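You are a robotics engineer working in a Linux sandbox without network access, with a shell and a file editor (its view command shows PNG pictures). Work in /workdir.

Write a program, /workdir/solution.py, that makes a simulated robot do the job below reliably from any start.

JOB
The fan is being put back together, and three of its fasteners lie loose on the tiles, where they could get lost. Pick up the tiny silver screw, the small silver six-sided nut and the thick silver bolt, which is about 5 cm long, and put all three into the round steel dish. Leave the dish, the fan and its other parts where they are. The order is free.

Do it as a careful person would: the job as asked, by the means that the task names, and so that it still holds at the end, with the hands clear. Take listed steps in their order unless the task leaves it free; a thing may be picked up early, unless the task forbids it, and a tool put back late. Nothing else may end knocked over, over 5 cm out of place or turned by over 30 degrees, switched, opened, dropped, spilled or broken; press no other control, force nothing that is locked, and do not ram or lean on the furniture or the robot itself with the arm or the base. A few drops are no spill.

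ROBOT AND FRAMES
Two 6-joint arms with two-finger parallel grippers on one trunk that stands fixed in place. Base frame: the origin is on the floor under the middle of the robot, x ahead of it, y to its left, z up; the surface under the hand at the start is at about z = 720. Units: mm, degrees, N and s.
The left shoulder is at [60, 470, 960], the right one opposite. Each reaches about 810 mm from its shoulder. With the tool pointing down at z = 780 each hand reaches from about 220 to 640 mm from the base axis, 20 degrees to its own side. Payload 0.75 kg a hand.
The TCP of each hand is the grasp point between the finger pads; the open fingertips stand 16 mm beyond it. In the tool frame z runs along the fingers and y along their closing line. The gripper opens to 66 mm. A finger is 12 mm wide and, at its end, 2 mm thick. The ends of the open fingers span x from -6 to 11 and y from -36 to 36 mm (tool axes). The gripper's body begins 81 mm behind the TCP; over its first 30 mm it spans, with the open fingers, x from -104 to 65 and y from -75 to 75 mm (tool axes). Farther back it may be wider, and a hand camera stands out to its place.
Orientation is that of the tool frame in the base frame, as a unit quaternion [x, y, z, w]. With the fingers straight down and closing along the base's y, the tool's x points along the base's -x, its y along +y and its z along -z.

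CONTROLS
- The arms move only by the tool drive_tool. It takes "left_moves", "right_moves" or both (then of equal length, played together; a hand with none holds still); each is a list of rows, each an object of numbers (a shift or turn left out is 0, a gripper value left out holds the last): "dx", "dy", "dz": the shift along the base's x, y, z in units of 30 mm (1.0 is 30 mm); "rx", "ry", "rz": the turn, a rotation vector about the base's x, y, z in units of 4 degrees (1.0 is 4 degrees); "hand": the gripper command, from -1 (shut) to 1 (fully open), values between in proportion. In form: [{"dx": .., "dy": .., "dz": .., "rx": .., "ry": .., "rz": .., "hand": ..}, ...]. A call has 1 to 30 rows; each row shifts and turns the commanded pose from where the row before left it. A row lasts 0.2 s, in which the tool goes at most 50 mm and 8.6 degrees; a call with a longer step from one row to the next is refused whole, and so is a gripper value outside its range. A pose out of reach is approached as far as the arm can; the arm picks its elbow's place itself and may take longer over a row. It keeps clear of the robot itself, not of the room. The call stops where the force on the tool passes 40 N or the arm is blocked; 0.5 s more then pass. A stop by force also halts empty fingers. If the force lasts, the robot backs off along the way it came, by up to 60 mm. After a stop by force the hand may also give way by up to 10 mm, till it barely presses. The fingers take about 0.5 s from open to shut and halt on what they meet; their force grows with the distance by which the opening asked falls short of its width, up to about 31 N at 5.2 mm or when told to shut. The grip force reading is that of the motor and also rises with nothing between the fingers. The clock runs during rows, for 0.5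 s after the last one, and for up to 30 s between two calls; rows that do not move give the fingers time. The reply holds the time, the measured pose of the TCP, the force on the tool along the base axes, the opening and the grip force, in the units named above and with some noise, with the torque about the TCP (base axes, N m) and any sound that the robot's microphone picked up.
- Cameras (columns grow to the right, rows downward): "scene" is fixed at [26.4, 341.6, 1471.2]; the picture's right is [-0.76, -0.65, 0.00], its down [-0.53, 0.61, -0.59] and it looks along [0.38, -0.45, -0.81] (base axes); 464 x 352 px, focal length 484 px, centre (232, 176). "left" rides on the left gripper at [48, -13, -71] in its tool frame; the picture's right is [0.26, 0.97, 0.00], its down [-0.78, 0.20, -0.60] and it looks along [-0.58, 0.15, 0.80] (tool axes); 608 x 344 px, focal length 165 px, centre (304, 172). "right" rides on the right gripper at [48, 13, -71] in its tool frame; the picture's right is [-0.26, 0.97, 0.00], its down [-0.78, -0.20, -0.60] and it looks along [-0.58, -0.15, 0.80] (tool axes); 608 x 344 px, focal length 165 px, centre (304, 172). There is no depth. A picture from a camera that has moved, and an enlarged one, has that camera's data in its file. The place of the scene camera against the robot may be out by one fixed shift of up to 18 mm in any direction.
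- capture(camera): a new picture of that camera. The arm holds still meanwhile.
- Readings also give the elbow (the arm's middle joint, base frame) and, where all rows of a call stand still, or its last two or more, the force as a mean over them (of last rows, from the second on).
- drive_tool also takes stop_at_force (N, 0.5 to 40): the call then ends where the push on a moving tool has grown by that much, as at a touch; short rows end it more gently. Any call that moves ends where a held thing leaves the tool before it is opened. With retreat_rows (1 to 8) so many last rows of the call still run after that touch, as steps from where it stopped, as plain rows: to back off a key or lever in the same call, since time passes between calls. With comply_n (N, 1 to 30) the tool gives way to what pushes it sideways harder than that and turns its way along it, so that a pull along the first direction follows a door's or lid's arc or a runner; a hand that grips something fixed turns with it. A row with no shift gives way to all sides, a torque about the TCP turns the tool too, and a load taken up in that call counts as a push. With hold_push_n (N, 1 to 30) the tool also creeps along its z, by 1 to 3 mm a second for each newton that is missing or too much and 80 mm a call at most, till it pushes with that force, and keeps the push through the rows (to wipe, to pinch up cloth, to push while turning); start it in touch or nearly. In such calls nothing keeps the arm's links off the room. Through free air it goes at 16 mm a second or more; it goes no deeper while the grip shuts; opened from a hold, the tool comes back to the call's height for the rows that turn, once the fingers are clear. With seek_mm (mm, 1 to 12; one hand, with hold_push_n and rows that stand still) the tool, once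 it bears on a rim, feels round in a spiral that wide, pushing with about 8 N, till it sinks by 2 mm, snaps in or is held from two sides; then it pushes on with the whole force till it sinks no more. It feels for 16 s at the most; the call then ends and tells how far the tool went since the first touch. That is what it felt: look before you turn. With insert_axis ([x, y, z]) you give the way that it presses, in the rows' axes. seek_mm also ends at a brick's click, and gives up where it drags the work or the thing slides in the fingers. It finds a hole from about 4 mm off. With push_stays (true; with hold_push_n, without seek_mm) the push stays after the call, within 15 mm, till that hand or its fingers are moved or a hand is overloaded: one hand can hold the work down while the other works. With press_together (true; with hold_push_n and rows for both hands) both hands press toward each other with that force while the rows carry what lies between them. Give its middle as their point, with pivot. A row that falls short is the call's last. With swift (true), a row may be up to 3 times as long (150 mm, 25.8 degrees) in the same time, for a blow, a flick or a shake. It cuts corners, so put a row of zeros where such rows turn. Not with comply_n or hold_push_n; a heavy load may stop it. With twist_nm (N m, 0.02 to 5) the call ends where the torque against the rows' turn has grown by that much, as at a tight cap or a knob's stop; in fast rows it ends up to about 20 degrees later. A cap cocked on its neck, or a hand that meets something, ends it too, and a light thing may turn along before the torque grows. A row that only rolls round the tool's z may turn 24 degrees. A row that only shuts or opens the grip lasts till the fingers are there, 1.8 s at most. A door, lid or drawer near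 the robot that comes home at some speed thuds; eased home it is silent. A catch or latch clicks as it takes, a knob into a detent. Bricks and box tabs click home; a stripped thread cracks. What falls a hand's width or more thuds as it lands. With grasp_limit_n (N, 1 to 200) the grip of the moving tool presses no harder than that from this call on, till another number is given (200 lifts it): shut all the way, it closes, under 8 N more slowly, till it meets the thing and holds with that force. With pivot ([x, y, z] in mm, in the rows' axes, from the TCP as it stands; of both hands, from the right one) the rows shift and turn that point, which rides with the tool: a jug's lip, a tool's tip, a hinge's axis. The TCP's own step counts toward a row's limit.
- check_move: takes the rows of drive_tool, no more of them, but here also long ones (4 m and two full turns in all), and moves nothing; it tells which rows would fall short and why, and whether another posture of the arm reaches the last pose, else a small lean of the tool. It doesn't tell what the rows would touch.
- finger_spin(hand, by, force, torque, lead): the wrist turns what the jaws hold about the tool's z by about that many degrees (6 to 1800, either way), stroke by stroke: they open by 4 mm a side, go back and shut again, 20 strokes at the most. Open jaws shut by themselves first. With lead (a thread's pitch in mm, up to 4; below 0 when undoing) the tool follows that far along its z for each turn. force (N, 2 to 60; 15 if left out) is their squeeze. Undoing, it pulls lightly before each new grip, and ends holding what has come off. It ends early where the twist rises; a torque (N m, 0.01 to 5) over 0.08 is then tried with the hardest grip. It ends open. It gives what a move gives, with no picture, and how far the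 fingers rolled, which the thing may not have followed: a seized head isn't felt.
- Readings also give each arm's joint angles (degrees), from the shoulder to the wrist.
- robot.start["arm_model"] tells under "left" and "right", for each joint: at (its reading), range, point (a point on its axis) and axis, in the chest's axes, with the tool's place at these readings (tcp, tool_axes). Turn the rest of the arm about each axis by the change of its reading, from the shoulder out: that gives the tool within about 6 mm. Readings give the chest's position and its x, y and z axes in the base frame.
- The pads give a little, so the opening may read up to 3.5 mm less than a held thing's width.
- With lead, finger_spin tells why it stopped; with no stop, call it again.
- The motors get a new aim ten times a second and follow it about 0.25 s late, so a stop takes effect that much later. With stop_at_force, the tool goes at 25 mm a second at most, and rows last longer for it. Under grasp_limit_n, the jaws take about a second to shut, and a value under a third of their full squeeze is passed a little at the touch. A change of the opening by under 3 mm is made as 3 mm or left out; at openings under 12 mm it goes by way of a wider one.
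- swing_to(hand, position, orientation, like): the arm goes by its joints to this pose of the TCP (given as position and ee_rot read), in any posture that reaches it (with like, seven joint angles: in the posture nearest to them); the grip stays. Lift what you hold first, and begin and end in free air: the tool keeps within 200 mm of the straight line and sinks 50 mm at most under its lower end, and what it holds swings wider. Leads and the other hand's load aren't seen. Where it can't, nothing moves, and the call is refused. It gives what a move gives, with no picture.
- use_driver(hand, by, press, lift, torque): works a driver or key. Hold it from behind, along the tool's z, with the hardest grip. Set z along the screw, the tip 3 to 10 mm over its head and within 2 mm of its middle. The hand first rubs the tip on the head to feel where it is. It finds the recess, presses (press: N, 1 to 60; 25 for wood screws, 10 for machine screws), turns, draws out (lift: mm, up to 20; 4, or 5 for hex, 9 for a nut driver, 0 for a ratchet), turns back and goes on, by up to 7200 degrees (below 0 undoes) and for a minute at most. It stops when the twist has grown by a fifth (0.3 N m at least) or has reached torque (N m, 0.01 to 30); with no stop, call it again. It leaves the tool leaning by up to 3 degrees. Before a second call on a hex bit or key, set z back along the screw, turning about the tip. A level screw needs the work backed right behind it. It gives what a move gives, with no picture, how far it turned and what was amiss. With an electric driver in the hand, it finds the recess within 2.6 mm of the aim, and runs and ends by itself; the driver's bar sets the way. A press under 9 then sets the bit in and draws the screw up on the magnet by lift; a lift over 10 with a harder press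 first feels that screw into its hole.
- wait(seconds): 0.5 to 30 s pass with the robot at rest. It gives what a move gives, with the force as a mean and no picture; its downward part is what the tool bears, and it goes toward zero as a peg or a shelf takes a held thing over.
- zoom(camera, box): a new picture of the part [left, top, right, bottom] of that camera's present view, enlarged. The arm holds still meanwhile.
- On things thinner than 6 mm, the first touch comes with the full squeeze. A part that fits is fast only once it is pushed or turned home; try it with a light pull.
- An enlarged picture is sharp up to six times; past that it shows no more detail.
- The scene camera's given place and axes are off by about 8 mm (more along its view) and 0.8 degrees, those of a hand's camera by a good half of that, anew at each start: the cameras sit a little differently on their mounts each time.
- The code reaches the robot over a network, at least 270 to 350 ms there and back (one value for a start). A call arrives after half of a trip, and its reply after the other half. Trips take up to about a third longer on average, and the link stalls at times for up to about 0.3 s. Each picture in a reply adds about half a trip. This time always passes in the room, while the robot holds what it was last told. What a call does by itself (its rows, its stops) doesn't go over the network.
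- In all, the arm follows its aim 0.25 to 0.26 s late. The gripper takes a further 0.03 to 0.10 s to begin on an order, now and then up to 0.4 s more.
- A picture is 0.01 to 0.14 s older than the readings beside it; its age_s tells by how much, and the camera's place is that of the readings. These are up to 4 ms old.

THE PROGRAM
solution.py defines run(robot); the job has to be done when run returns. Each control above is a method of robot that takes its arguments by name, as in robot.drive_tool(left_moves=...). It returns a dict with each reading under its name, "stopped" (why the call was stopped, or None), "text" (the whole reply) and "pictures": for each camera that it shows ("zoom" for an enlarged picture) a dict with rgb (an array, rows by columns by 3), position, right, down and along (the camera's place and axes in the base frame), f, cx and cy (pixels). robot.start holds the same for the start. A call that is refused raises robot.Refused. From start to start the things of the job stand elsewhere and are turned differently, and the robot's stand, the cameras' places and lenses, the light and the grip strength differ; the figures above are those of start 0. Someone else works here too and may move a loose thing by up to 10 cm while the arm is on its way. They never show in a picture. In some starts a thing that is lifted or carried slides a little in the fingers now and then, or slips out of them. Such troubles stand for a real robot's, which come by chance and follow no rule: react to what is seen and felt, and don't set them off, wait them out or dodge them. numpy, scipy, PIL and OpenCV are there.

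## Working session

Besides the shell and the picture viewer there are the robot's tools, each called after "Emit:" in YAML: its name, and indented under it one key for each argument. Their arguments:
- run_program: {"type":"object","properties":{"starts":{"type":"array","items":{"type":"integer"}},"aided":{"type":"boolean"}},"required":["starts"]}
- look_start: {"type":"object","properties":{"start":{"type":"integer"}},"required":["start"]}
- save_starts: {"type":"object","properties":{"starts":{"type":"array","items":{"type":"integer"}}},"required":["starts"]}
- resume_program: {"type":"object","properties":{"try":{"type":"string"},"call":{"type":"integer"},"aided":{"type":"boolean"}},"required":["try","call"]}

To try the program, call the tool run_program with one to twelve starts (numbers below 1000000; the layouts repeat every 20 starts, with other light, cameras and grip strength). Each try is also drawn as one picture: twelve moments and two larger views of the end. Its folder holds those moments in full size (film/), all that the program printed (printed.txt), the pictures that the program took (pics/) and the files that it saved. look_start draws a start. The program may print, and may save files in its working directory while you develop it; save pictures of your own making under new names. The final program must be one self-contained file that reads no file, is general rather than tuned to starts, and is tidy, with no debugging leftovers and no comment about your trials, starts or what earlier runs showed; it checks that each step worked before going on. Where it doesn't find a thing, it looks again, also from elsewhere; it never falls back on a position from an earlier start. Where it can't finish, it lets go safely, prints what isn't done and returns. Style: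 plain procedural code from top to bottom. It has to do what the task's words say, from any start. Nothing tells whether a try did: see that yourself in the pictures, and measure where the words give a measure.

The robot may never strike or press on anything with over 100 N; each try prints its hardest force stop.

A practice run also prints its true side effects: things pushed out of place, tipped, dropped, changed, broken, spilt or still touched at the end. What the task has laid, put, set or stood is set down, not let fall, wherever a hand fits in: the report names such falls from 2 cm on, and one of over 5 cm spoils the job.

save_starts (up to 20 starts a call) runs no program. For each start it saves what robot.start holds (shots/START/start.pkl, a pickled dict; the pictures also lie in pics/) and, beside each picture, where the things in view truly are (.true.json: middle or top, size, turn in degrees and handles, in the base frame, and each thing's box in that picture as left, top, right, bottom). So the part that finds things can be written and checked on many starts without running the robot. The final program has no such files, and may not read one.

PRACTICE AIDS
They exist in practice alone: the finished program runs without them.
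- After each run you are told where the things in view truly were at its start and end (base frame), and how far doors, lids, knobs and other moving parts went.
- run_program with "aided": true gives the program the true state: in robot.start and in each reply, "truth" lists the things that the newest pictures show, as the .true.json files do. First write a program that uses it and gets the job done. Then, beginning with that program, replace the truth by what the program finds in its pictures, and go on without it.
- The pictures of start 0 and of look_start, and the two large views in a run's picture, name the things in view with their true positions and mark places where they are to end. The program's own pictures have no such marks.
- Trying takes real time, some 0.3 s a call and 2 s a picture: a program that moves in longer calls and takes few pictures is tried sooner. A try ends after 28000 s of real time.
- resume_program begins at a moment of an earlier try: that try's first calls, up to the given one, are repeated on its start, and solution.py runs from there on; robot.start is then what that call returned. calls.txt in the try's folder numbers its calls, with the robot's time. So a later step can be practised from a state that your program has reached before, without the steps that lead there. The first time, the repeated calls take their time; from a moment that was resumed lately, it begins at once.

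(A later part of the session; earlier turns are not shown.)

View /workdir/v/a.png

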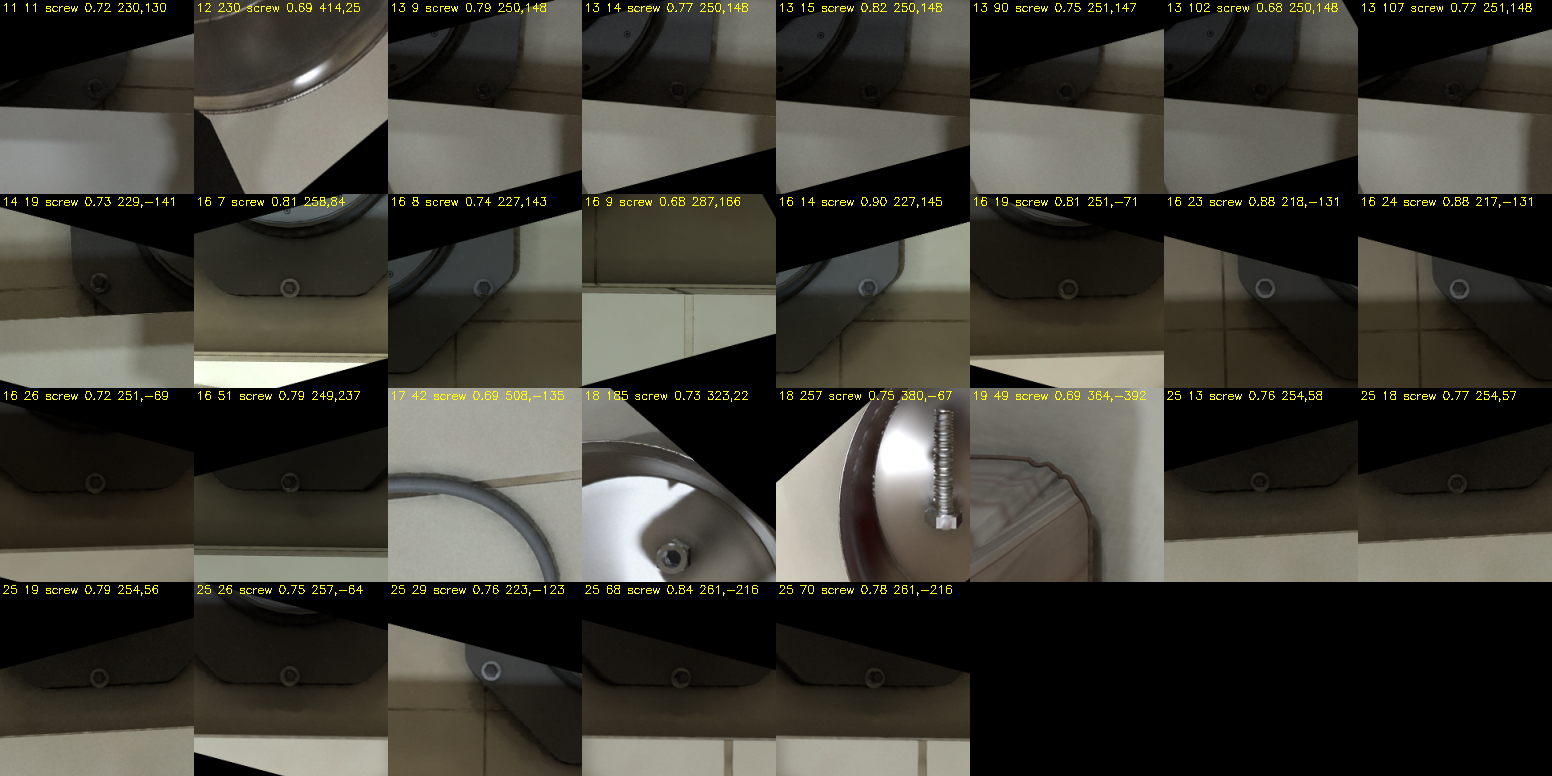

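```bash
cd /workdir; cat -n main.py | sed -n 1,340p
```

```text
     1	"""Put the loose screw, nut and bolt into the round steel dish.
     2	
     3	The hand cameras search the tiles. Each fastener is approached in stages with a look at every
     4	stage, pinched with the fingertips on the tiles, carried low and set down on the dish's floor.
     5	A look into the dish confirms it. A step that fails raises RuntimeError and is tried anew.
     6	
     7	Lengths are in mm. The "tips" are the point between the ends of the fingers. A "pose" is the place
     8	of the tips followed by yaw, lean and roll in degrees. A "thing" is a fastener as seen in a picture:
     9	its score, its place ("at") and its angle in radians.
    10	"""
    11	import itertools
    12	from types import SimpleNamespace
    13	
    14	import cv2
    15	import numpy as np
    16	from numpy.linalg import norm
    17	from scipy.signal import fftconvolve
    18	from scipy.spatial.transform import Rotation
    19	
    20	HANDS = {"left": 1, "right": -1}
    21	KINDS = ("nut", "screw", "bolt")
    22	ATTEMPTS = 8
    23	
    24	# The room and the robot
    25	TABLE_Z = 720.0
    26	WORK_X, WORK_Y = (215.0, 660.0), 540.0      # the part of the tiles that the arms can work on
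    27	FREE_X, FREE_Y = 570.0, 440.0               # beyond these the hand keeps its bulk back
    28	EASY_REACH, FULL_REACH = 560.0, 585.0       # from the shoulder to the wrist
    29	WRIST_BACK, FINGER_END, PAD_X, FULL_GAP = 200.0, 16.0, 2.5, 66.0
    30	SEARCH_HEIGHT, LOOK_HEIGHT, MID_HEIGHT, LOW_HEIGHT, CARRY_HEIGHT = 220.0, 110.0, 60.0, 20.0, 72.0
    31	
    32	# The dish and the fasteners
    33	RIM_RADIUS, RIM_HEIGHT, FLOOR_RADIUS, FLOOR_HEIGHT = 73.0, 41.0, 62.5, 14.0
    34	HALF_LENGTH = {"nut": 0.0, "screw": 4.0, "bolt": 17.0}      # outlines, as rods with round ends
    35	RADIUS = {"nut": 7.5, "screw": 3.5, "bolt": 7.0}
    36	OPENING = {"nut": 28.0, "screw": 22.0, "bolt": 22.0}
    37	HELD_GAP = {"nut": (3.0, 16.5), "screw": (0.8, 8.5), "bolt": (3.5, 16.5)}
    38	TOLERANCE = {"nut": (2.5, 3.5), "screw": (2.0, 3.0), "bolt": (4.0, 3.0)}    # along and across the pads
    39	
    40	# The pictures
    41	FINE, MEDIUM, COARSE = 0.26, 0.42, 0.55     # mm per pixel
    42	GRID = 0.5                                  # mm per cell of a roughness map
    43	MIN_SCORE = {"nut": 0.38, "screw": 0.68, "bolt": 0.45}
    44	ROD_PARTS = {                               # boxes (from, to along the axis; from, to across): on it, and round it
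    45	    "screw": ([(2.5, 6.5, -2.5, 2.5), (-2, 2.5, -1.5, 1.5), (-6, -2, -1.5, 1.5)],
    46	              [(-7, 0, 4, 8), (-7, 0, -8, -4), (0, 8, 5.5, 9), (0, 8, -9, -5.5), (9, 13, -4, 4), (-13, -9, -4, 4)]),
    47	    "bolt": ([(start, start + 11, -3.5, 3.5) for start in (-22, -11, 0, 11)],
    48	             [(-16, 0, 6, 10), (-16, 0, -10, -6), (0, 16, 6, 10), (0, 16, -10, -6), (26, 30, -4, 4), (-30, -26, -4, 4)]),
    49	}
    50	
    51	
    52	# ---------------------------------------------------------------- geometry
    53	
    54	def heading(angle):
    55	    return np.array([np.cos(angle), np.sin(angle)])
    56	
    57	
    58	def shoulder(hand):
    59	    return np.array([60.0, 470.0 * HANDS[hand], 960.0])
    60	
    61	
    62	def attitude(yaw=0.0, lean=0.0, roll=0.0):
    63	    """Tool axes, fingers down: turned by yaw, with the fingers pointing ahead by lean and sideways by roll."""
    64	    return Rotation.from_euler("ZYX", [yaw, -lean, roll], degrees=True).as_matrix() @ np.diag([-1.0, 1.0, -1.0])
    65	
    66	
    67	def tips_offset(axes):
    68	    """From the TCP to the tips: the spot that grips best, at the height of the fingers' lowest edge."""
    69	    slope = axes[2, 0]
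    70	    offset = axes @ [PAD_X - 6 * slope, 0, FINGER_END]
    71	    offset[2] = (axes @ [PAD_X - 5 * np.sign(slope), 0, FINGER_END])[2]
    72	    return offset
    73	
    74	
    75	def tool_frame(pose):
    76	    axes = attitude(*pose[3:])
    77	    return pose[:3] - tips_offset(axes), axes
    78	
    79	
    80	def at_height(pose, z):
    81	    return np.r_[pose[:2], z, pose[3:]]
    82	
    83	
    84	def arm_stretch(hand, pose):
    85	    tcp, axes = tool_frame(pose)
    86	    return norm(tcp - WRIST_BACK * axes[:, 2] - shoulder(hand))
    87	
    88	
    89	def finger_section(side, gap, up):
    90	    """Corners of a finger's cross-section, so far up from its end, in tool axes."""
    91	    near, far, thick = PAD_X + 5 + 0.24 * up, PAD_X - 5 - 0.18 * up, 2 + 0.31 * up
    92	    corners = ((near, thick), (near, 0), (far, 0), (far, thick))
    93	    return np.array([[x, side * (gap / 2 + y), FINGER_END - up] for x, y in corners])
    94	
    95	
    96	def hand_points(gap):
    97	    """Points on the fingers and on the undersides of the gripper's body and the camera, in tool axes."""
    98	    fingers = [finger_section(side, gap, up) for side in (-1, 1) for up in range(0, 70, 4)]
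    99	    body = [[x, y, -81] for x in np.linspace(-104, 65, 8) for y in np.linspace(-75, 75, 7)]
   100	    camera = [[65, y, -58] for y in (-35, 0, 35)]
   101	    return np.vstack(fingers + [body, camera])
   102	
   103	
   104	def distance_to_thing(points, kind, thing):
   105	    """Distance over the tiles from points to a fastener's outline."""
   106	    apart, axis = points[..., :2] - thing["at"], heading(thing["angle"])
   107	    along = np.clip(apart @ axis, -HALF_LENGTH[kind], HALF_LENGTH[kind])
   108	    return norm(apart - along[..., None] * axis, axis=-1) - RADIUS[kind]
   109	
   110	
   111	# ---------------------------------------------------------------- maps made from a picture
   112	
   113	def blur(image, sigma):
   114	    return cv2.GaussianBlur(image, (0, 0), sigma)
   115	
   116	
   117	def shrink(mask, cells):
   118	    return cv2.erode(mask, cv2.getStructuringElement(cv2.MORPH_ELLIPSE, (2 * cells + 1,) * 2))
   119	
   120	
   121	def peak(score):
   122	    cell = np.unravel_index(score.argmax(), score.shape)
   123	    return float(score[cell]), np.array(cell)
   124	
   125	
   126	def project(pic, points):
   127	    ray = np.asarray(points, float) - pic["position"]
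   128	    depth = np.maximum(ray @ pic["along"], 2.0)
   129	    return np.stack([pic["cx"] + pic["f"] * (ray @ pic["right"]) / depth,
   130	                     pic["cy"] + pic["f"] * (ray @ pic["down"]) / depth], -1)
   131	
   132	
   133	def mm_per_pixel(pic, point):
   134	    return max((np.asarray(point) - pic["position"]) @ pic["along"], 20.0) / pic["f"]
   135	
   136	
   137	def cell_place(cell, count, middle, half):
   138	    """Where a cell lies of a square map, count cells wide, that reaches half to each side of middle."""
   139	    return middle - half + (np.asarray(cell) + 0.5) * 2 * half / count
   140	
   141	
   142	def map_places(count, middle, half):
   143	    return cell_place(np.dstack(np.indices((count, count))), count, middle, half)
   144	
   145	
   146	def top_view(pic, middle, half, z, step):
   147	    """The level plane at z round middle as a map (rows x, columns y): log brightness, and what no finger hides."""
   148	    places = map_places(int(round(2 * half / step)), middle, half)
   149	    pixels = project(pic, np.dstack([places, np.full(places.shape[:2], z)])).astype(np.float32) - 0.5
   150	    free = np.ones(pic["rgb"].shape[:2], np.uint8)
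   151	    for side in (-1, 1):
   152	        corners = pic["tcp"] + np.vstack([finger_section(side, pic["gap"], up) for up in (0, 65)]) @ pic["axes"].T
   153	        cv2.fillConvexPoly(free, cv2.convexHull(project(pic, corners).astype(np.int32)), 0)
   154	    grey = np.log(pic["rgb"].mean(2, dtype=np.float32) + 25)
   155	    return (cv2.remap(grey, pixels, None, cv2.INTER_LINEAR, borderMode=cv2.BORDER_REPLICATE),
   156	            cv2.remap(free, pixels, None, cv2.INTER_NEAREST))
   157	
   158	
   159	def edge_field(grey, seen):
   160	    """Edge directions as doubled angles in complex numbers, of length near 1 for any clear edge."""
   161	    gx, gy = np.gradient(blur(grey, 1.1))
   162	    slope = (gx + 1j * gy) * shrink(seen, 3)
   163	    noise = np.median(np.abs(slope[slope != 0])) if slope.any() else 1.0
   164	    return slope * slope / (np.abs(slope) ** 2 + (3 * noise) ** 2)
   165	
   166	
   167	def ring_sum(field, radius, width, turns=2):
   168	    """For every cell, the share of a circle round it that runs along an edge (turns=0: the plain mean on it)."""
   169	    size = int(radius + 3 * width)
   170	    x, y = np.mgrid[-size:size + 1, -size:size + 1]
   171	    weight = np.exp(-0.5 * ((np.hypot(x, y) - radius) / width) ** 2)
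   172	    return fftconvolve(field, weight * np.exp(-1j * turns * np.arctan2(y, x)) / weight.sum(), "same").real.clip(0)
   173	
   174	
   175	def roughness(pic, middle, half, z, window, edge_share, low, high):
   176	    """A map from 0 to 1 of the contrast in the weakest direction, and where it is valid.
   177	
   178	    It is high on threads and facets, and low on tiles, their joints and the edges of shadows.
   179	    """
   180	    step = max(0.2, 0.8 * mm_per_pixel(pic, [*middle, z]))
   181	    grey, seen = top_view(pic, middle, half, z, step)
   182	    gx, gy = np.gradient(blur(grey, 1.0))
   183	    xx, xy, yy = (blur(product, window / step) for product in (gx * gx, gx * gy, gy * gy))
   184	    mean, spread = (xx + yy) / 2, np.hypot((xx - yy) / 2, xy)
   185	    weak = np.sqrt(np.maximum(mean - spread, 0)) - edge_share * np.sqrt(mean + spread)
   186	    size = (int(round(2 * half / GRID)),) * 2
   187	    rough = np.clip((cv2.resize(weak, size, interpolation=cv2.INTER_AREA) - low) / (high - low), 0, 1)
   188	    return rough, cv2.resize(shrink(seen, int(2.0 / step)), size, interpolation=cv2.INTER_NEAREST) > 0
   189	
   190	
   191	# ---------------------------------------------------------------- finding things in a picture
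   192	
   193	def fit_mount(pic):
   194	    """How well the fingers' outline can be laid on the picture, and the camera's shift (tool axes) that does it."""
   195	    grey = blur(np.log(pic["rgb"].mean(2, dtype=np.float32) + 10), 1.0)
   196	    share = np.linspace(0.1, 0.9, 12)[:, None]
   197	    lines = []
   198	    for side in (-1, 1):
   199	        end, above = finger_section(side, pic["gap"], 0), finger_section(side, pic["gap"], 12)
   200	        lines += [a + share * (b - a) for a, b in ((above[0], end[0]), (end[1], end[2]), (end[2], above[2]))]
   201	    lines = pic["tcp"] + np.array(lines) @ pic["axes"].T
   202	    way = project(pic, lines[:, -1]) - project(pic, lines[:, 0])
   203	    outward = np.c_[way[:, 1], -way[:, 0]] * (np.repeat([1, -1], 3) / norm(way, axis=1))[:, None]
   204	    shift = np.zeros(3)
   205	    for step, count in ((1.0, 17), (0.25, 6)):
   206	        ticks = np.arange(-count, count + 1) * step
   207	        shifts = shift + np.stack(np.meshgrid(ticks, ticks, ticks), -1).reshape(-1, 3)
   208	        outline = project(pic, lines - (shifts @ pic["axes"].T)[:, None, None])
   209	        contrast = 0
   210	        for sign in (1, -1):
   211	            u, v = np.moveaxis((outline + sign * (1 + 3 * step) * outward[:, None]).astype(int), -1, 0)
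   212	            contrast = contrast + sign * grey[v.clip(0, grey.shape[0] - 1), u.clip(0, grey.shape[1] - 1)]
   213	        score = np.tanh(contrast).mean((1, 2))
   214	        shift = shifts[score.argmax()]
   215	    return score.max(), shift
   216	
   217	
   218	def match_dish(pic, middle, radius):
   219	    """The best score and place, within radius of middle, for the circles of the dish's rim and floor."""
   220	    step, half = 1.5, radius + 90
   221	    rim_view, floor_view = (top_view(pic, middle, half, TABLE_Z + z, step) for z in (RIM_HEIGHT, FLOOR_HEIGHT))
   222	    rim, floor = edge_field(*rim_view), edge_field(*floor_view)
   223	    rim_shown, floor_shown = (ring_sum(view[1].astype(float), size / step, 1.0, 0).clip(0.65)
   224	                              for view, size in ((rim_view, RIM_RADIUS), (floor_view, FLOOR_RADIUS)))
   225	    near = norm(map_places(len(rim), middle, half) - middle, axis=2) < radius
   226	    fits = []
   227	    for growth in np.arange(-0.06, 0.1, 0.03):
   228	        on_rim = ring_sum(rim, RIM_RADIUS * (1 + growth) / step, 1.0) / rim_shown
   229	        on_floor = ring_sum(floor, FLOOR_RADIUS * (1 + 0.8 * growth) / step, 1.3) / floor_shown
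   230	        fits.append(peak(np.sqrt(on_rim * cv2.dilate(on_floor, np.ones((7, 7)))) * near))
   231	    score, cell = max(fits, key=lambda fit: fit[0])
   232	    return score, cell_place(cell, len(rim), middle, half)
   233	
   234	
   235	def match_ring(pic, middle, half, table):
   236	    """The best plain ring like the nut's top face, with the angle across its flats, and whether it is the nut.
   237	
   238	    Rings that are smaller or coloured belong to other things.
   239	    """
   240	    z = table + 6.5
   241	    step = max(0.22, 0.6 * mm_per_pixel(pic, [*middle, z]))
   242	    field = edge_field(*top_view(pic, middle, half, z, step))
   243	    fits = []
   244	    for scale in (0.72, 0.81, 0.89, 0.97, 1.05):
   245	        hole, face, chamfer = (radius * scale / step for radius in (3.95, 5.15, 6.35))
   246	        fits.append((*peak(np.sqrt(ring_sum(field, hole, 1.0) * ring_sum(field, chamfer, 1.0))
   247	                           - 0.6 * ring_sum(field, face, 0.7)), scale))
   248	    score, cell, scale = max(fits, key=lambda fit: fit[0])
   249	    at = cell_place(cell, len(field), middle, half)
   250	    distance = norm(map_places(len(field), middle, half) - at, axis=2)
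   251	    sides = field[(distance > 6.9) & (distance < 10)]
   252	    angle = np.angle((np.abs(sides) * np.exp(3j * np.angle(sides))).sum()) / 6
   253	    on_face = project(pic, [[*(at + 5.15 * heading(turn)), z] for turn in np.arange(12) * np.pi / 6])
   254	    colour = np.log(cv2.remap(pic["rgb"], on_face[None].astype(np.float32), None, cv2.INTER_NEAREST)[0].mean(0) + 25)
   255	    return {"score": score, "at": at, "angle": angle}, scale > 0.93 and colour[1] - colour[2] < 0.4
   256	
   257	
   258	def box_means(summed, boxes, margin):
   259	    """From a summed-area table with a margin: for every inner cell, the mean over each box round it."""
   260	    count = len(summed) - 1 - 2 * margin
   261	    means = []
   262	    for top, bottom, left, right in np.round(margin + np.array(boxes) / GRID).astype(int):
   263	        strip = summed[bottom:bottom + count] - summed[top:top + count]
   264	        means.append((strip[:, right:right + count] - strip[:, left:left + count]) / ((bottom - top) * (right - left)))
   265	    return np.array(means)
   266	
   267	
   268	def match_rod(kind, pic, middle, half, table, taken):
   269	    """The best screw (head toward its angle) or bolt: rough in all its parts, with calm ground on all sides."""
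   270	    texture = (table + 3.5, 0.9, 0.0, 0.009, 0.024) if kind == "screw" else (table + 6.0, 0.6, 0.2, 0.003, 0.010)
   271	    rough, valid = roughness(pic, middle, half, *texture)
   272	    rough[~valid] = 0.4
   273	    for other, thing in taken.items():
   274	        rough[distance_to_thing(map_places(len(rough), middle, half), other, thing) < 2.5] = 0.1
   275	    margin, centre = int(31 / GRID), (len(rough) - 1) / 2
   276	    ticks = np.arange(-margin, len(rough) + margin) - centre
   277	    best = {"score": -9.0, "angle": 0.0}
   278	    for offsets in (np.arange(24) * (15 if kind == "screw" else 7.5), np.arange(-8, 9, 2)):
   279	        for angle in best["angle"] + np.radians(offsets):
   280	            cells = ((ticks[:, None] + 1j * ticks) * np.exp(1j * angle) + centre * (1 + 1j)).astype(np.complex64)
   281	            summed = cv2.integral(cv2.remap(rough, cells.imag, cells.real, cv2.INTER_LINEAR, borderValue=0.4))
   282	            body, around = (box_means(summed, boxes, margin) for boxes in ROD_PARTS[kind])
   283	            score, cell = peak((body.mean(0) + body.min(0) - around.mean(0) - around.max(0)) / 2)
   284	            if score > best["score"]:
   285	                cell = cells[tuple(cell + margin)]
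   286	                best = {"score": score, "at": cell_place([cell.real, cell.imag], len(rough), middle, half), "angle": angle}
   287	    return best
   288	
   289	
   290	def find_fasteners(pic, middle, half, table, expected):
   291	    """The fasteners that a close picture shows round middle; a weaker match will do for the expected kind."""
   292	    needed = {kind: score * (0.7 if kind == expected else 1.0) for kind, score in MIN_SCORE.items()}
   293	    ring, is_nut = match_ring(pic, middle, half, table)
   294	    taken = {"nut": ring} if ring["score"] > needed["nut"] else {}
   295	    for kind in ("bolt", "screw"):
   296	        rod = match_rod(kind, pic, middle, half, table, taken)
   297	        if rod["score"] > needed[kind]:
   298	            taken[kind] = rod
   299	    return {kind: thing for kind, thing in taken.items() if is_nut or kind != "nut"}
   300	
   301	
   302	def find_specks(pic, middle, half, table):
   303	    """Places of small rough spots on calm ground, the clearest first."""
   304	    rough, valid = roughness(pic, middle, half, table + 4, 0.9, 0.0, 0.009, 0.022)
   305	    score = blur(rough * valid, 2.0 / GRID) - 1.6 * cv2.blur(rough * valid, (int(50 / GRID),) * 2)
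   306	    specks = []
   307	    while len(specks) < 24 and score.max() > 0.22:
   308	        cell = peak(score)[1]
   309	        specks.append(cell_place(cell, len(score), middle, half))
   310	        cv2.circle(score, (int(cell[1]), int(cell[0])), int(18 / GRID), -1.0, -1)
   311	    return specks
   312	
   313	
   314	def keep_best(known, found):
   315	    for kind, thing in found.items():
   316	        if kind not in known or thing["score"] > known[kind]["score"]:
   317	            known[kind] = thing
   318	
   319	
   320	# ---------------------------------------------------------------- moving
   321	
   322	def measured_frame(rig, hand):
   323	    return np.array(rig.now[hand + "_position"]), Rotation.from_quat(rig.now[hand + "_ee_rot"]).as_matrix()
   324	
   325	
   326	def measured_pose(rig, hand):
   327	    tcp, axes = measured_frame(rig, hand)
   328	    yaw, pitch, roll = Rotation.from_matrix(axes @ attitude()).as_euler("ZYX", degrees=True)
   329	    return np.r_[tcp + tips_offset(axes), yaw, -pitch, roll]
   330	
   331	
   332	def play(rig, hand, rows):
   333	    for first in range(0, len(rows), 30):
   334	        rig.now = rig.robot.drive_tool(**{hand + "_moves": rows[first:first + 30]})
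   335	        if rig.now["stopped"] or "out of reach" in rig.now["text"]:
   336	            rig.aim[hand] = measured_pose(rig, hand)
   337	            raise RuntimeError(f"the {hand} arm did not get there: {rig.now['stopped'] or 'out of reach'}")
   338	
   339	
   340	def drive(rig, hand, poses, step=40.0, rest=2):
```

```bash
cd /workdir; cat -n main.py | sed -n 341,760p; cat dev.py; cat solution.py
```

```text
   341	    """Lead the hand through the poses in rows of at most step, with so many rows of rest at each pose."""
   342	    rows = []
   343	    for pose in poses:
   344	        change = pose - rig.aim[hand]
   345	        count = int(max(norm(change[:3]) / step, np.abs(change[3:]).sum() / 7)) + 1
   346	        frames = [tool_frame(rig.aim[hand] + change * row / count) for row in range(count + 1)]
   347	        for (tcp, axes), (next_tcp, next_axes) in zip(frames, frames[1:]):
   348	            turn = Rotation.from_matrix(next_axes @ axes.T).as_rotvec(degrees=True)
   349	            rows.append(dict(zip(("dx", "dy", "dz", "rx", "ry", "rz"), np.r_[(next_tcp - tcp) / 30, turn / 4].tolist())))
   350	        rows += [{}] * rest
   351	        rig.aim[hand] = pose
   352	    play(rig, hand, rows)
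   353	
   354	
   355	def set_gap(rig, hand, gap):
   356	    if abs(rig.now[hand + "_finger_gap"] - gap) > 1.5:
   357	        play(rig, hand, [{"hand": float(2 * gap / FULL_GAP - 1)}, {}])
   358	
   359	
   360	def shift_height(rig, hand, change, step=15.0):
   361	    drive(rig, hand, [at_height(rig.aim[hand], rig.aim[hand][2] + change)], step, rest=0)
   362	
   363	
   364	def rise(rig, hand, height):
   365	    if rig.aim[hand][2] < TABLE_Z + height:
   366	        shift_height(rig, hand, TABLE_Z + height - rig.aim[hand][2])
   367	
   368	
   369	def park(rig, hand):
   370	    pose = np.array([310.0, 340.0 * HANDS[hand], TABLE_Z + SEARCH_HEIGHT + 30, 0, 0, 0])
   371	    if not np.allclose(rig.aim[hand], pose):
   372	        rise(rig, hand, LOOK_HEIGHT)
   373	        drive(rig, hand, [pose])
   374	
   375	
   376	def travel(rig, hand, pose):
   377	    """Take the other hand out of the way, then go to a pose high over the tiles."""
   378	    park(rig, "left" if hand == "right" else "right")
   379	    rise(rig, hand, LOOK_HEIGHT)
   380	    drive(rig, hand, [pose])
   381	
   382	
   383	def approach(rig, hand, pose):
   384	    """Go to a pose by a small loop that is always the same, so that the arm's lag repeats and can be allowed for."""
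   385	    aim = pose - rig.lag[hand]
   386	    outward = (aim[:2] - shoulder(hand)[:2]) / norm(aim[:2] - shoulder(hand)[:2])
   387	    sideways = np.array([-outward[1], outward[0]])
   388	    above = at_height(aim, aim[2] + 18)
   389	    aside = above + np.r_[np.copysign(5, sideways @ (aim[:2] - rig.dish)) * sideways - 8 * outward, 0, 0, 0, 0]
   390	    clear = [at_height(rig.aim[hand], above[2])] if rig.aim[hand][2] < above[2] else []
   391	    drive(rig, hand, clear + [aside, above, aim], step=20.0)
   392	    rig.lag[hand] = np.r_[(measured_pose(rig, hand) - aim)[:3], 0, 0, 0]
   393	
   394	
   395	def touch_down(rig, hand, floor):
   396	    """Lower the hand in short steps till it stalls near the height floor, and take the pressure off again.
   397	
   398	    Returns the height of the fingers' lowest edge.
   399	    """
   400	    shift_height(rig, hand, min(floor + 13 - measured_pose(rig, hand)[2], -2.5), step=8.0)
   401	    height, pressed = measured_pose(rig, hand)[2], 0.0
   402	    while pressed < 4.5:
   403	        if height < floor - 15:
   404	            raise RuntimeError("the fingers met no surface")
   405	        shift_height(rig, hand, -2.5)
   406	        sunk = height - measured_pose(rig, hand)[2]
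   407	        height, pressed = height - sunk, pressed + 2.5 - sunk if sunk < 1.6 else 0.0
   408	    shift_height(rig, hand, pressed)
   409	    tcp, axes = measured_frame(rig, hand)
   410	    return (tcp + hand_points(rig.now[hand + "_finger_gap"]) @ axes.T)[:, 2].min()
   411	
   412	
   413	# ---------------------------------------------------------------- looking
   414	
   415	def take_picture(rig, hand, box=None):
   416	    """A hand camera's picture, enlarged to box if given, with the hand's state and the camera's corrected place."""
   417	    reply = rig.robot.capture(camera=hand) if box is None else rig.robot.zoom(camera=hand, box=box)
   418	    pic = {key: np.asarray(value) for key, value in reply["pictures"][hand if box is None else "zoom"].items()}
   419	    tcp, axes = measured_frame(rig, hand)
   420	    pic.update(tcp=tcp, axes=axes, gap=rig.now[hand + "_finger_gap"], position=pic["position"] + axes @ rig.mount[hand])
   421	    return pic
   422	
   423	
   424	def look_at(rig, hand, point, resolution):
   425	    """An enlarged picture round a point, at about so many mm per pixel."""
   426	    start = rig.robot.start
   427	    first = start["pictures"][hand]
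   428	    tcp, axes = measured_frame(rig, hand)
   429	    turn = axes @ Rotation.from_quat(start[hand + "_ee_rot"]).as_matrix().T
   430	    camera = dict(first, **{key: turn @ first[key] for key in ("right", "down", "along")})
   431	    camera["position"] = tcp + turn @ np.subtract(first["position"], start[hand + "_position"]) + axes @ rig.mount[hand]
   432	    whole = np.array(first["rgb"].shape[1::-1])
   433	    size = whole * np.clip(resolution / mm_per_pixel(camera, point), 1 / 6, 1)
   434	    corner = np.clip(project(camera, point) - size / 2, 0, whole - size)
   435	    return take_picture(rig, hand, np.r_[corner, corner + size].round().astype(int).tolist())
   436	
   437	
   438	def search_stations(hand, shift=0.0):
   439	    """Places that cover the tiles on the hand's side, each with the pose from which its camera sees that place."""
   440	    for x, y in itertools.product((430.0 + shift, 300.0 + shift, 560.0 - shift), (110.0 - shift, 330.0 - shift)):
   441	        lean = np.clip((x - 320) / 10, 0, 24)
   442	        ahead = 230 * np.tan(np.radians(lean)) - 15
   443	        yield np.array([x, y * HANDS[hand]]), np.array([x - ahead, y * HANDS[hand], TABLE_Z + SEARCH_HEIGHT, 0, lean, 0])
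   444	
   445	
   446	def calibrate(rig, hand):
   447	    """Learn how the hand's camera sits on its mount from the outline of the open fingers against the tiles."""
   448	    set_gap(rig, hand, FULL_GAP)
   449	    fits = []
   450	    for _, pose in search_stations(hand):
   451	        fits.append(fit_mount(take_picture(rig, hand, [216, 95, 392, 195])))
   452	        if fits[-1][0] > 0.62:
   453	            break
   454	        travel(rig, hand, pose)
   455	    rig.mount[hand] = max(fits, key=lambda fit: fit[0])[1]
   456	
   457	
   458	def spot_dish(rig, hand, middle, radius):
   459	    """Whether the dish is seen round middle. The farther from where it last was, the better the match has to be."""
   460	    score, at = match_dish(take_picture(rig, hand), middle, radius)
   461	    seen = score > np.interp(np.inf if rig.dish is None else norm(at - rig.dish), (25, 60, 130), (0.24, 0.4, 0.5))
   462	    if seen:
   463	        rig.dish = at
   464	    return seen
   465	
   466	
   467	def inspect(rig, hand, at, table=TABLE_Z, expected=None):
   468	    return find_fasteners(look_at(rig, hand, [*at, table + 3], FINE), at, 50, table, expected)
   469	
   470	
   471	def inspect_specks(rig, hand, specks, table):
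   472	    found = {}
   473	    for at in specks[:9]:
   474	        if all(distance_to_thing(at, kind, thing) > 4 or thing["score"] < 0.6 for kind, thing in found.items()):
   475	            keep_best(found, inspect(rig, hand, at, table))
   476	    return found
   477	
   478	
   479	def worth_a_look(rig, camera, at):
   480	    """Whether a speck lies on the working area, is no part of the dish and has not come to nothing twice before."""
   481	    if not (WORK_X[0] < at[0] < WORK_X[1] and abs(at[1]) < WORK_Y):
   482	        return False
   483	    at_rim = at + (camera[:2] - at) * RIM_HEIGHT / (camera[2] - TABLE_Z)
   484	    if rig.dish is not None and min(norm(at - rig.dish), norm(at_rim - rig.dish)) < RIM_RADIUS + 3:
   485	        return False
   486	    return sum(norm(at - place) < 30 for place in rig.misses) < 2
   487	
   488	
   489	def search(rig, kind):
   490	    """Go over the tiles, nearest to the latest work first, till the dish and this fastener have been seen."""
   491	    for shift in (0.0, 45.0):
   492	        stations = [(hand, middle, pose) for hand in HANDS for middle, pose in search_stations(hand, shift)]
   493	        for hand, middle, pose in sorted(stations, key=lambda station: norm((station[1] - rig.near) * (1.7, 1))):
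   494	            if rig.dish is not None and kind in rig.things:
   495	                return True
   496	            travel(rig, hand, pose)
   497	            set_gap(rig, hand, FULL_GAP)
   498	            spot_dish(rig, hand, middle, 200)
   499	            pic = look_at(rig, hand, [*middle, TABLE_Z], COARSE)
   500	            specks = [at for at in find_specks(pic, middle, 170, TABLE_Z) if worth_a_look(rig, pic["position"], at)]
   501	            found = inspect_specks(rig, hand, specks, TABLE_Z)
   502	            keep_best(rig.things, {other: thing for other, thing in found.items()
   503	                                   if other not in rig.placed and worth_a_look(rig, pic["position"], thing["at"])})
   504	    return rig.dish is not None and kind in rig.things
   505	
   506	
   507	def look_into_dish(rig, hand, kinds):
   508	    """Those of these fasteners that are seen in the dish, from up to three sides, with places from its middle."""
   509	    outward = rig.dish - shoulder(hand)[:2]
   510	    bearing, floor = np.degrees(np.arctan2(outward[1], outward[0])), TABLE_Z + FLOOR_HEIGHT
   511	    inside = {}
   512	    for turn, ahead, lean in ((0, -10, 15), (35, -40, 25), (-35, -20, 18)):
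   513	        tips = rig.dish + ahead * heading(np.radians(bearing + turn))
   514	        pose = np.r_[tips, TABLE_Z + LOOK_HEIGHT, bearing + turn, lean, 0]
   515	        pose[:2] -= outward / norm(outward) * max(arm_stretch(hand, pose) - EASY_REACH, 0)
   516	        travel(rig, hand, pose)
   517	        set_gap(rig, hand, FULL_GAP)
   518	        if spot_dish(rig, hand, rig.dish, 120):
   519	            specks = find_specks(look_at(rig, hand, [*rig.dish, floor], MEDIUM), rig.dish, 80, floor)
   520	            found = inspect_specks(rig, hand, [at for at in specks if norm(at - rig.dish) < FLOOR_RADIUS], floor)
   521	            keep_best(inside, {kind: dict(thing, at=thing["at"] - rig.dish) for kind, thing in found.items()
   522	                               if kind in kinds and norm(thing["at"] - rig.dish) < FLOOR_RADIUS})
   523	        if len(inside) == len(kinds):
   524	            break
   525	    return inside
   526	
   527	
   528	# ---------------------------------------------------------------- choosing poses
   529	
   530	def hindrance(rig, hand, pose, points, others):
   531	    """How badly the hand fits at a pose: stretched, sticking out, or near the dish's rim or other fasteners."""
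   532	    tcp, axes = tool_frame(pose)
   533	    points = tcp + points @ axes.T
   534	    height = points[:, 2] - pose[2]
   535	    overhang = max(points[:, 0].max() - FREE_X, np.abs(points[:, 1]).max() - FREE_Y)
   536	    side = np.sign(norm(pose[:2] - rig.dish) - RIM_RADIUS)
   537	    room = (side * (norm(points[height < RIM_HEIGHT + 10, :2] - rig.dish, axis=1) - RIM_RADIUS)).min()
   538	    cost = (max(arm_stretch(hand, pose) - EASY_REACH, 0) / 7) ** 2 + max(overhang, 0) / 15 + (max(14 - room, 0) / 3) ** 2
   539	    for kind, thing in others.items():
   540	        cost += (max(10 - distance_to_thing(points[height < 12], kind, thing).min(), 0) / 3) ** 2
   541	    return cost + (pose[3] / 70) ** 2 + (pose[4] / 16) ** 2
   542	
   543	
   544	def cheapest(hand, options, name):
   545	    pose = min(options, key=lambda option: option[0])[1]
   546	    if arm_stretch(hand, pose) > FULL_REACH:
   547	        raise RuntimeError(f"the {name} is out of the {hand} hand's reach")
   548	    return pose
   549	
   550	
   551	def grip_place(kind, thing):
   552	    """Where the tips belong: at the middle, or toward the screw's head, which is what the pads meet."""
   553	    return thing["at"] + (3.0 if kind == "screw" else 0.0) * heading(thing["angle"])
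   554	
   555	
   556	def plan_grasp(rig, hand, kind):
   557	    """Yaw, lean and roll that close the fingers across the shank or on two flats of the nut."""
   558	    thing, points = rig.things[kind], hand_points(OPENING[kind])
   559	    others = {other: seen for other, seen in rig.things.items() if other != kind}
   560	    period, square = (60, np.degrees(thing["angle"]) + 90) if kind == "nut" else (180, np.degrees(thing["angle"]))
   561	    yaws = np.arange(square % period - 180, 181, period)
   562	    options = []
   563	    for yaw, skew, lean, roll in itertools.product(yaws, (0, -12, 12), range(-20, 26, 5), (0, -7, 7, -14, 14)):
   564	        if abs(yaw + skew) <= 100:
   565	            pose = np.r_[grip_place(kind, thing), TABLE_Z, yaw + skew, lean, roll]
   566	            cost = (skew / 7) ** 2 + (roll / (8 if kind == "bolt" else 4)) ** 2
   567	            options.append((cost + hindrance(rig, hand, pose, points, others), pose))
   568	    return cheapest(hand, options, kind)[3:]
   569	
   570	
   571	def plan_release(rig, hand, kind):
   572	    """A pose over the dish's floor, clear of its wall and of what already lies there."""
   573	    ends = [[PAD_X + side * (HALF_LENGTH[kind] + RADIUS[kind]), 0, FINGER_END] for side in (-1, 1)]
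   574	    points = np.vstack([hand_points(OPENING[kind]), ends])
   575	    others = {other: dict(thing, at=rig.dish + thing["at"]) for other, thing in rig.placed.items()}
   576	    options = []
   577	    for bearing, yaw, lean in itertools.product(range(0, 360, 30), range(-60, 61, 15), range(0, 26, 5)):
   578	        pose = np.r_[rig.dish + 26 * heading(np.radians(bearing)), TABLE_Z + FLOOR_HEIGHT, yaw, lean, 0]
   579	        crowding = sum(25 / max(distance_to_thing(pose, other, thing), 1) for other, thing in others.items())
   580	        options.append((crowding + hindrance(rig, hand, pose, points, others), pose))
   581	    return cheapest(hand, options, "dish")
   582	
   583	
   584	# ---------------------------------------------------------------- the job
   585	
   586	def holds(rig, hand, kind):
   587	    low, high = HELD_GAP[kind]
   588	    return low < rig.now[hand + "_finger_gap"] < high and rig.now[hand + "_grip_force"] > 4
   589	
   590	
   591	def miss(rig, hand, kind):
   592	    """How far the tips are off the fastener, along and across the pads."""
   593	    pose = measured_pose(rig, hand)
   594	    apart = grip_place(kind, rig.things[kind]) - pose[:2]
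   595	    return np.abs([apart @ heading(np.radians(pose[3] + turn)) for turn in (0, 90)])
   596	
   597	
   598	def confirm(rig, hand, kind):
   599	    """Make sure from straight above, or else aslant, that the fastener is there; returns the angles for its grasp."""
   600	    at = rig.things[kind]["at"]
   601	    rig.misses.append(at)
   602	    try:
   603	        pose = np.r_[at, TABLE_Z + LOOK_HEIGHT, plan_grasp(rig, hand, kind)]
   604	    finally:
   605	        del rig.things[kind]
   606	    for back, lean in ((0, 0), (25, 12)):
   607	        travel(rig, hand, pose + np.r_[-back * heading(np.radians(pose[3])), 0, 0, lean, 0])
   608	        set_gap(rig, hand, OPENING[kind])
   609	        found = inspect(rig, hand, at)
   610	        if kind in found:
   611	            rig.misses.pop()
   612	            rig.things.update({other: thing for other, thing in found.items() if other not in rig.placed})
   613	            spot_dish(rig, hand, rig.dish, 120)
   614	            return plan_grasp(rig, hand, kind)
   615	    raise RuntimeError(f"the {kind} is not where it was seen")
   616	
   617	
   618	def follow(rig, hand, kind, table):
   619	    """Look at the fastener anew; False if it is not made out."""
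   620	    before = rig.things[kind]
   621	    thing = inspect(rig, hand, before["at"], table, expected=kind).get(kind)
   622	    if thing is None:
   623	        return False
   624	    rig.things[kind] = thing
   625	    if norm(thing["at"] - before["at"]) > 16 or (kind != "nut" and abs(np.sin(thing["angle"] - before["angle"])) > 0.45):
   626	        raise RuntimeError(f"the {kind} has moved")
   627	    return True
   628	
   629	
   630	def hover(rig, hand, kind, angles):
   631	    """Come down over the fastener in stages, and go on from each only when it lies under the tips."""
   632	    for height, limit in ((LOOK_HEIGHT - 15, 16.0), (MID_HEIGHT, 9.0), (LOW_HEIGHT, 4.0)):
   633	        for _ in range(4):
   634	            approach(rig, hand, np.r_[grip_place(kind, rig.things[kind]), TABLE_Z + height, angles])
   635	            if not follow(rig, hand, kind, TABLE_Z):
   636	                raise RuntimeError(f"the {kind} went out of sight")
   637	            if miss(rig, hand, kind).max() < limit:
   638	                break
   639	        else:
   640	            raise RuntimeError(f"the hand did not settle over the {kind}")
   641	
   642	
   643	def pinch(rig, hand, kind, angles):
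   644	    """Set the open fingers on the tiles round the fastener and shut them; returns the height of the tiles."""
   645	    for slack in (1.0, 1.0, 1.3, 1.6):
   646	        table = touch_down(rig, hand, TABLE_Z)
   647	        follow(rig, hand, kind, table)
   648	        if (miss(rig, hand, kind) < slack * np.array(TOLERANCE[kind])).all():
   649	            set_gap(rig, hand, 0.0)
   650	            if holds(rig, hand, kind):
   651	                return table
   652	            set_gap(rig, hand, OPENING[kind])
   653	            break
   654	        approach(rig, hand, np.r_[grip_place(kind, rig.things[kind]), table + LOW_HEIGHT, angles])
   655	    raise RuntimeError(f"the fingers missed the {kind}")
   656	
   657	
   658	def carry(rig, hand, kind, pose, step):
   659	    drive(rig, hand, [pose], step)
   660	    if not holds(rig, hand, kind):
   661	        raise RuntimeError(f"the {kind} slipped out")
   662	
   663	
   664	def set_down(rig, hand, floor):
   665	    """Lower what is held till it touches, ease the fingers off the surface, let go and rise."""
   666	    touch_down(rig, hand, floor)
   667	    lowest = measured_pose(rig, hand)[2]
   668	    for step in (8.0, 4.0, 4.0, 4.0):
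   669	        if measured_pose(rig, hand)[2] < lowest + 0.8:
   670	            shift_height(rig, hand, step)
   671	    set_gap(rig, hand, max(rig.now[hand + "_finger_gap"] + 9, 15))
   672	    rise(rig, hand, LOOK_HEIGHT)
   673	
   674	
   675	def put_in_dish(rig, hand, kind, table):
   676	    """Take what has been pinched to the dish. If that fails while it is still held, put it back where it was."""
   677	    origin = at_height(rig.aim[hand], table + CARRY_HEIGHT)
   678	    try:
   679	        carry(rig, hand, kind, origin, 15.0)
   680	        for _ in range(4):
   681	            before = rig.dish
   682	            carry(rig, hand, kind, at_height(plan_release(rig, hand, kind), origin[2]), 25.0)
   683	            if spot_dish(rig, hand, rig.dish, 120) and norm(rig.dish - before) < 8:
   684	                return set_down(rig, hand, table + FLOOR_HEIGHT)
   685	        rig.dish = None
   686	        raise RuntimeError("the dish is not where it was seen")
   687	    finally:
   688	        rig.near = measured_pose(rig, hand)[:2]
   689	        if holds(rig, hand, kind):
   690	            rise(rig, hand, CARRY_HEIGHT)
   691	            drive(rig, hand, [origin], 25.0)
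   692	            set_down(rig, hand, table)
   693	
   694	
   695	def transfer(rig, kind):
   696	    """One attempt to get a fastener that has been seen into the dish."""
   697	    rig.near = rig.things[kind]["at"]
   698	    hand = min(HANDS, key=lambda side: norm(rig.near - shoulder(side)[:2]))
   699	    angles = confirm(rig, hand, kind)
   700	    hover(rig, hand, kind, angles)
   701	    table = pinch(rig, hand, kind, angles)
   702	    del rig.things[kind]
   703	    try:
   704	        put_in_dish(rig, hand, kind, table)
   705	    finally:
   706	        if rig.dish is not None:
   707	            rig.placed = look_into_dish(rig, hand, [*rig.placed, kind])
   708	
   709	
   710	def run(robot):
   711	    rig = SimpleNamespace(
   712	        robot=robot, now=robot.start,                               # the latest readings
   713	        mount={hand: np.zeros(3) for hand in HANDS},                # each camera's shift on its mount
   714	        lag={hand: np.r_[0, 0, 6.0, 0, 0, 0] for hand in HANDS},    # measured less commanded pose
   715	        dish=None, things={}, placed={},                            # what was seen on the tiles and in the dish
   716	        near=np.array([350.0, 0.0]), misses=[])                     # where to search first; where nothing was
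   717	    rig.aim = {hand: measured_pose(rig, hand) for hand in HANDS}    # the commanded poses
   718	    for hand in HANDS:
   719	        calibrate(rig, hand)
   720	
   721	    attempts = dict.fromkeys(KINDS, ATTEMPTS)
   722	    while wanted := [kind for kind in KINDS if kind not in rig.placed and attempts[kind] > 0]:
   723	        kind = wanted[0]
   724	        attempts[kind] -= 1
   725	        try:
   726	            if search(rig, kind):
   727	                transfer(rig, kind)
   728	            else:
   729	                attempts[kind] = 0
   730	        except (RuntimeError, robot.Refused) as trouble:
   731	            print(trouble)
   732	
   733	    for hand in HANDS:
   734	        try:
   735	            park(rig, hand)
   736	        except (RuntimeError, robot.Refused) as trouble:
   737	            print(trouble)
   738	    for kind in KINDS:
   739	        print(f"The {kind} is in the dish." if kind in rig.placed else f"Not done: the {kind} was not seen in the dish.")
"""development wrapper: logs everything main.py does"""
import sys, pickle, time, traceback, importlib.util, numpy as np
np.set_printoptions(precision=1,suppress=True,linewidth=200)
spec=importlib.util.spec_from_file_location('main','/workdir/main.py'); m=importlib.util.module_from_spec(spec); spec.loader.exec_module(m)
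LOG=[]; TXT=[]; S={'truth':{},'n':0,'rig':None,'t':0,'stack':[]}
NAMES={'pivot nut':'nut','plate screw':'screw','pivot bolt':'bolt','steel parts dish':'dish'}
def say(*a): TXT.append('%3d %5.1f '%(S['n'],S['t'])+'  '*len(S['stack'])+' '.join(str(x) for x in a))
def note(r):
    for t in r.get('truth') or []:
        if t['name'] in NAMES: S['truth'][NAMES[t['name']]]=np.array(t['centre'])
    if 'time' in r: S['t']=r['time']
class Proxy:
    def __init__(s,r): s.r=r; s.start=r.start; s.Refused=r.Refused; note(r.start)
    def __getattr__(s,k):
        def f(**a):
            r=getattr(s.r,k)(**a); S['n']+=1; note(r)
            if k=='drive_tool':
                h='left' if 'left_moves' in a else 'right'
                LOG.append(dict(tag='move',n=S['n'],hand=h,aim=S['rig'].aim[h].copy() if S['rig'] else None,rep=r,stack=list(S['stack'])))
                if r['stopped'] or 'out of reach' in r['text']: say('STOP',r['text'].replace('\n',' | ')[:260])
                if S['stack'] and S['stack'][-1] in('touch_down','set_down'):
                    say('z aim %.1f'%S['rig'].aim[h][2],np.array(r[h+'_position']),'F',np.array(r[h+'_ft_force']),'gap',r[h+'_finger_gap'])
            return r
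        return f
def show(v):
    if isinstance(v,dict) and 'score' in v: return '%.2f@%s/%d'%(v['score'],v['at'],np.degrees(v['angle']))
    if isinstance(v,dict): return '{'+', '.join('%s:%s'%(k,show(x)) for k,x in v.items())+'}' if 'rgb' not in v else 'pic'
    if isinstance(v,(list,tuple)): return '('+', '.join(show(x) for x in v)+')'
    if isinstance(v,(float,np.floating)): return '%.2f'%v
    if isinstance(v,np.ndarray) and v.size>12: return 'arr'
    return str(v)
def wrap(name,before=False,nest=False):
    if not hasattr(m,name): return
    f=getattr(m,name)
    def g(*a,**k):
        b=list(a)
        if a and hasattr(a[0],'robot'): S['rig']=a[0]; b=b[1:]
        if before: say('>',name,show(b))
        if nest: S['stack'].append(name)
        t=time.process_time()
        try: r=f(*a,**k)
        except RuntimeError as e: say('!!',name,e); raise
        finally:
            if nest: S['stack'].pop()
        if name=='take_picture':
            LOG.append(dict(tag='pic',n=S['n'],hand=a[1],pic=r,T=dict(S['truth']),stack=list(S['stack'])))
            return r
        if b and isinstance(b[0],dict) and 'rgb' in b[0]:
            for e in LOG[::-1]:
                if e['tag']=='pic': e.setdefault('calls',[]).append((name,b[1:],r)); break
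        extra=''
        if name=='approach': extra='err %s'%(m.measured_pose(a[0],a[1])-a[2])
        if name=='set_gap': extra='gap %s'%a[0].now[a[1]+'_finger_gap']
        if r is not None or not before: say(name,'' if before else show(b),'->',show(r),extra,'[%.1fs]'%(time.process_time()-t) if time.process_time()-t>1 else '')
        return r
    setattr(m,name,g)
for n in 'search confirm hover pinch put_in_dish set_down touch_down calibrate look_into_dish'.split(): wrap(n,True,True)
for n in 'take_picture fit_mount match_dish find_fasteners find_specks spot_dish plan_grasp plan_release approach travel miss set_gap'.split(): wrap(n)
def pr(*a): say('PRINT',*a); print(*a)
m.print=pr
def run(robot):
    p=Proxy(robot); say('truth',show(S['truth']))
    try: m.run(p)
    except Exception: say(traceback.format_exc()); traceback.print_exc()
    say('truth',show(S['truth']))
    pickle.dump(LOG,open('log.pkl','wb')); open('trace.txt','w').write('\n'.join(TXT)+'\n')
import sys; sys.path.insert(0,'/workdir')
from dev import run
```

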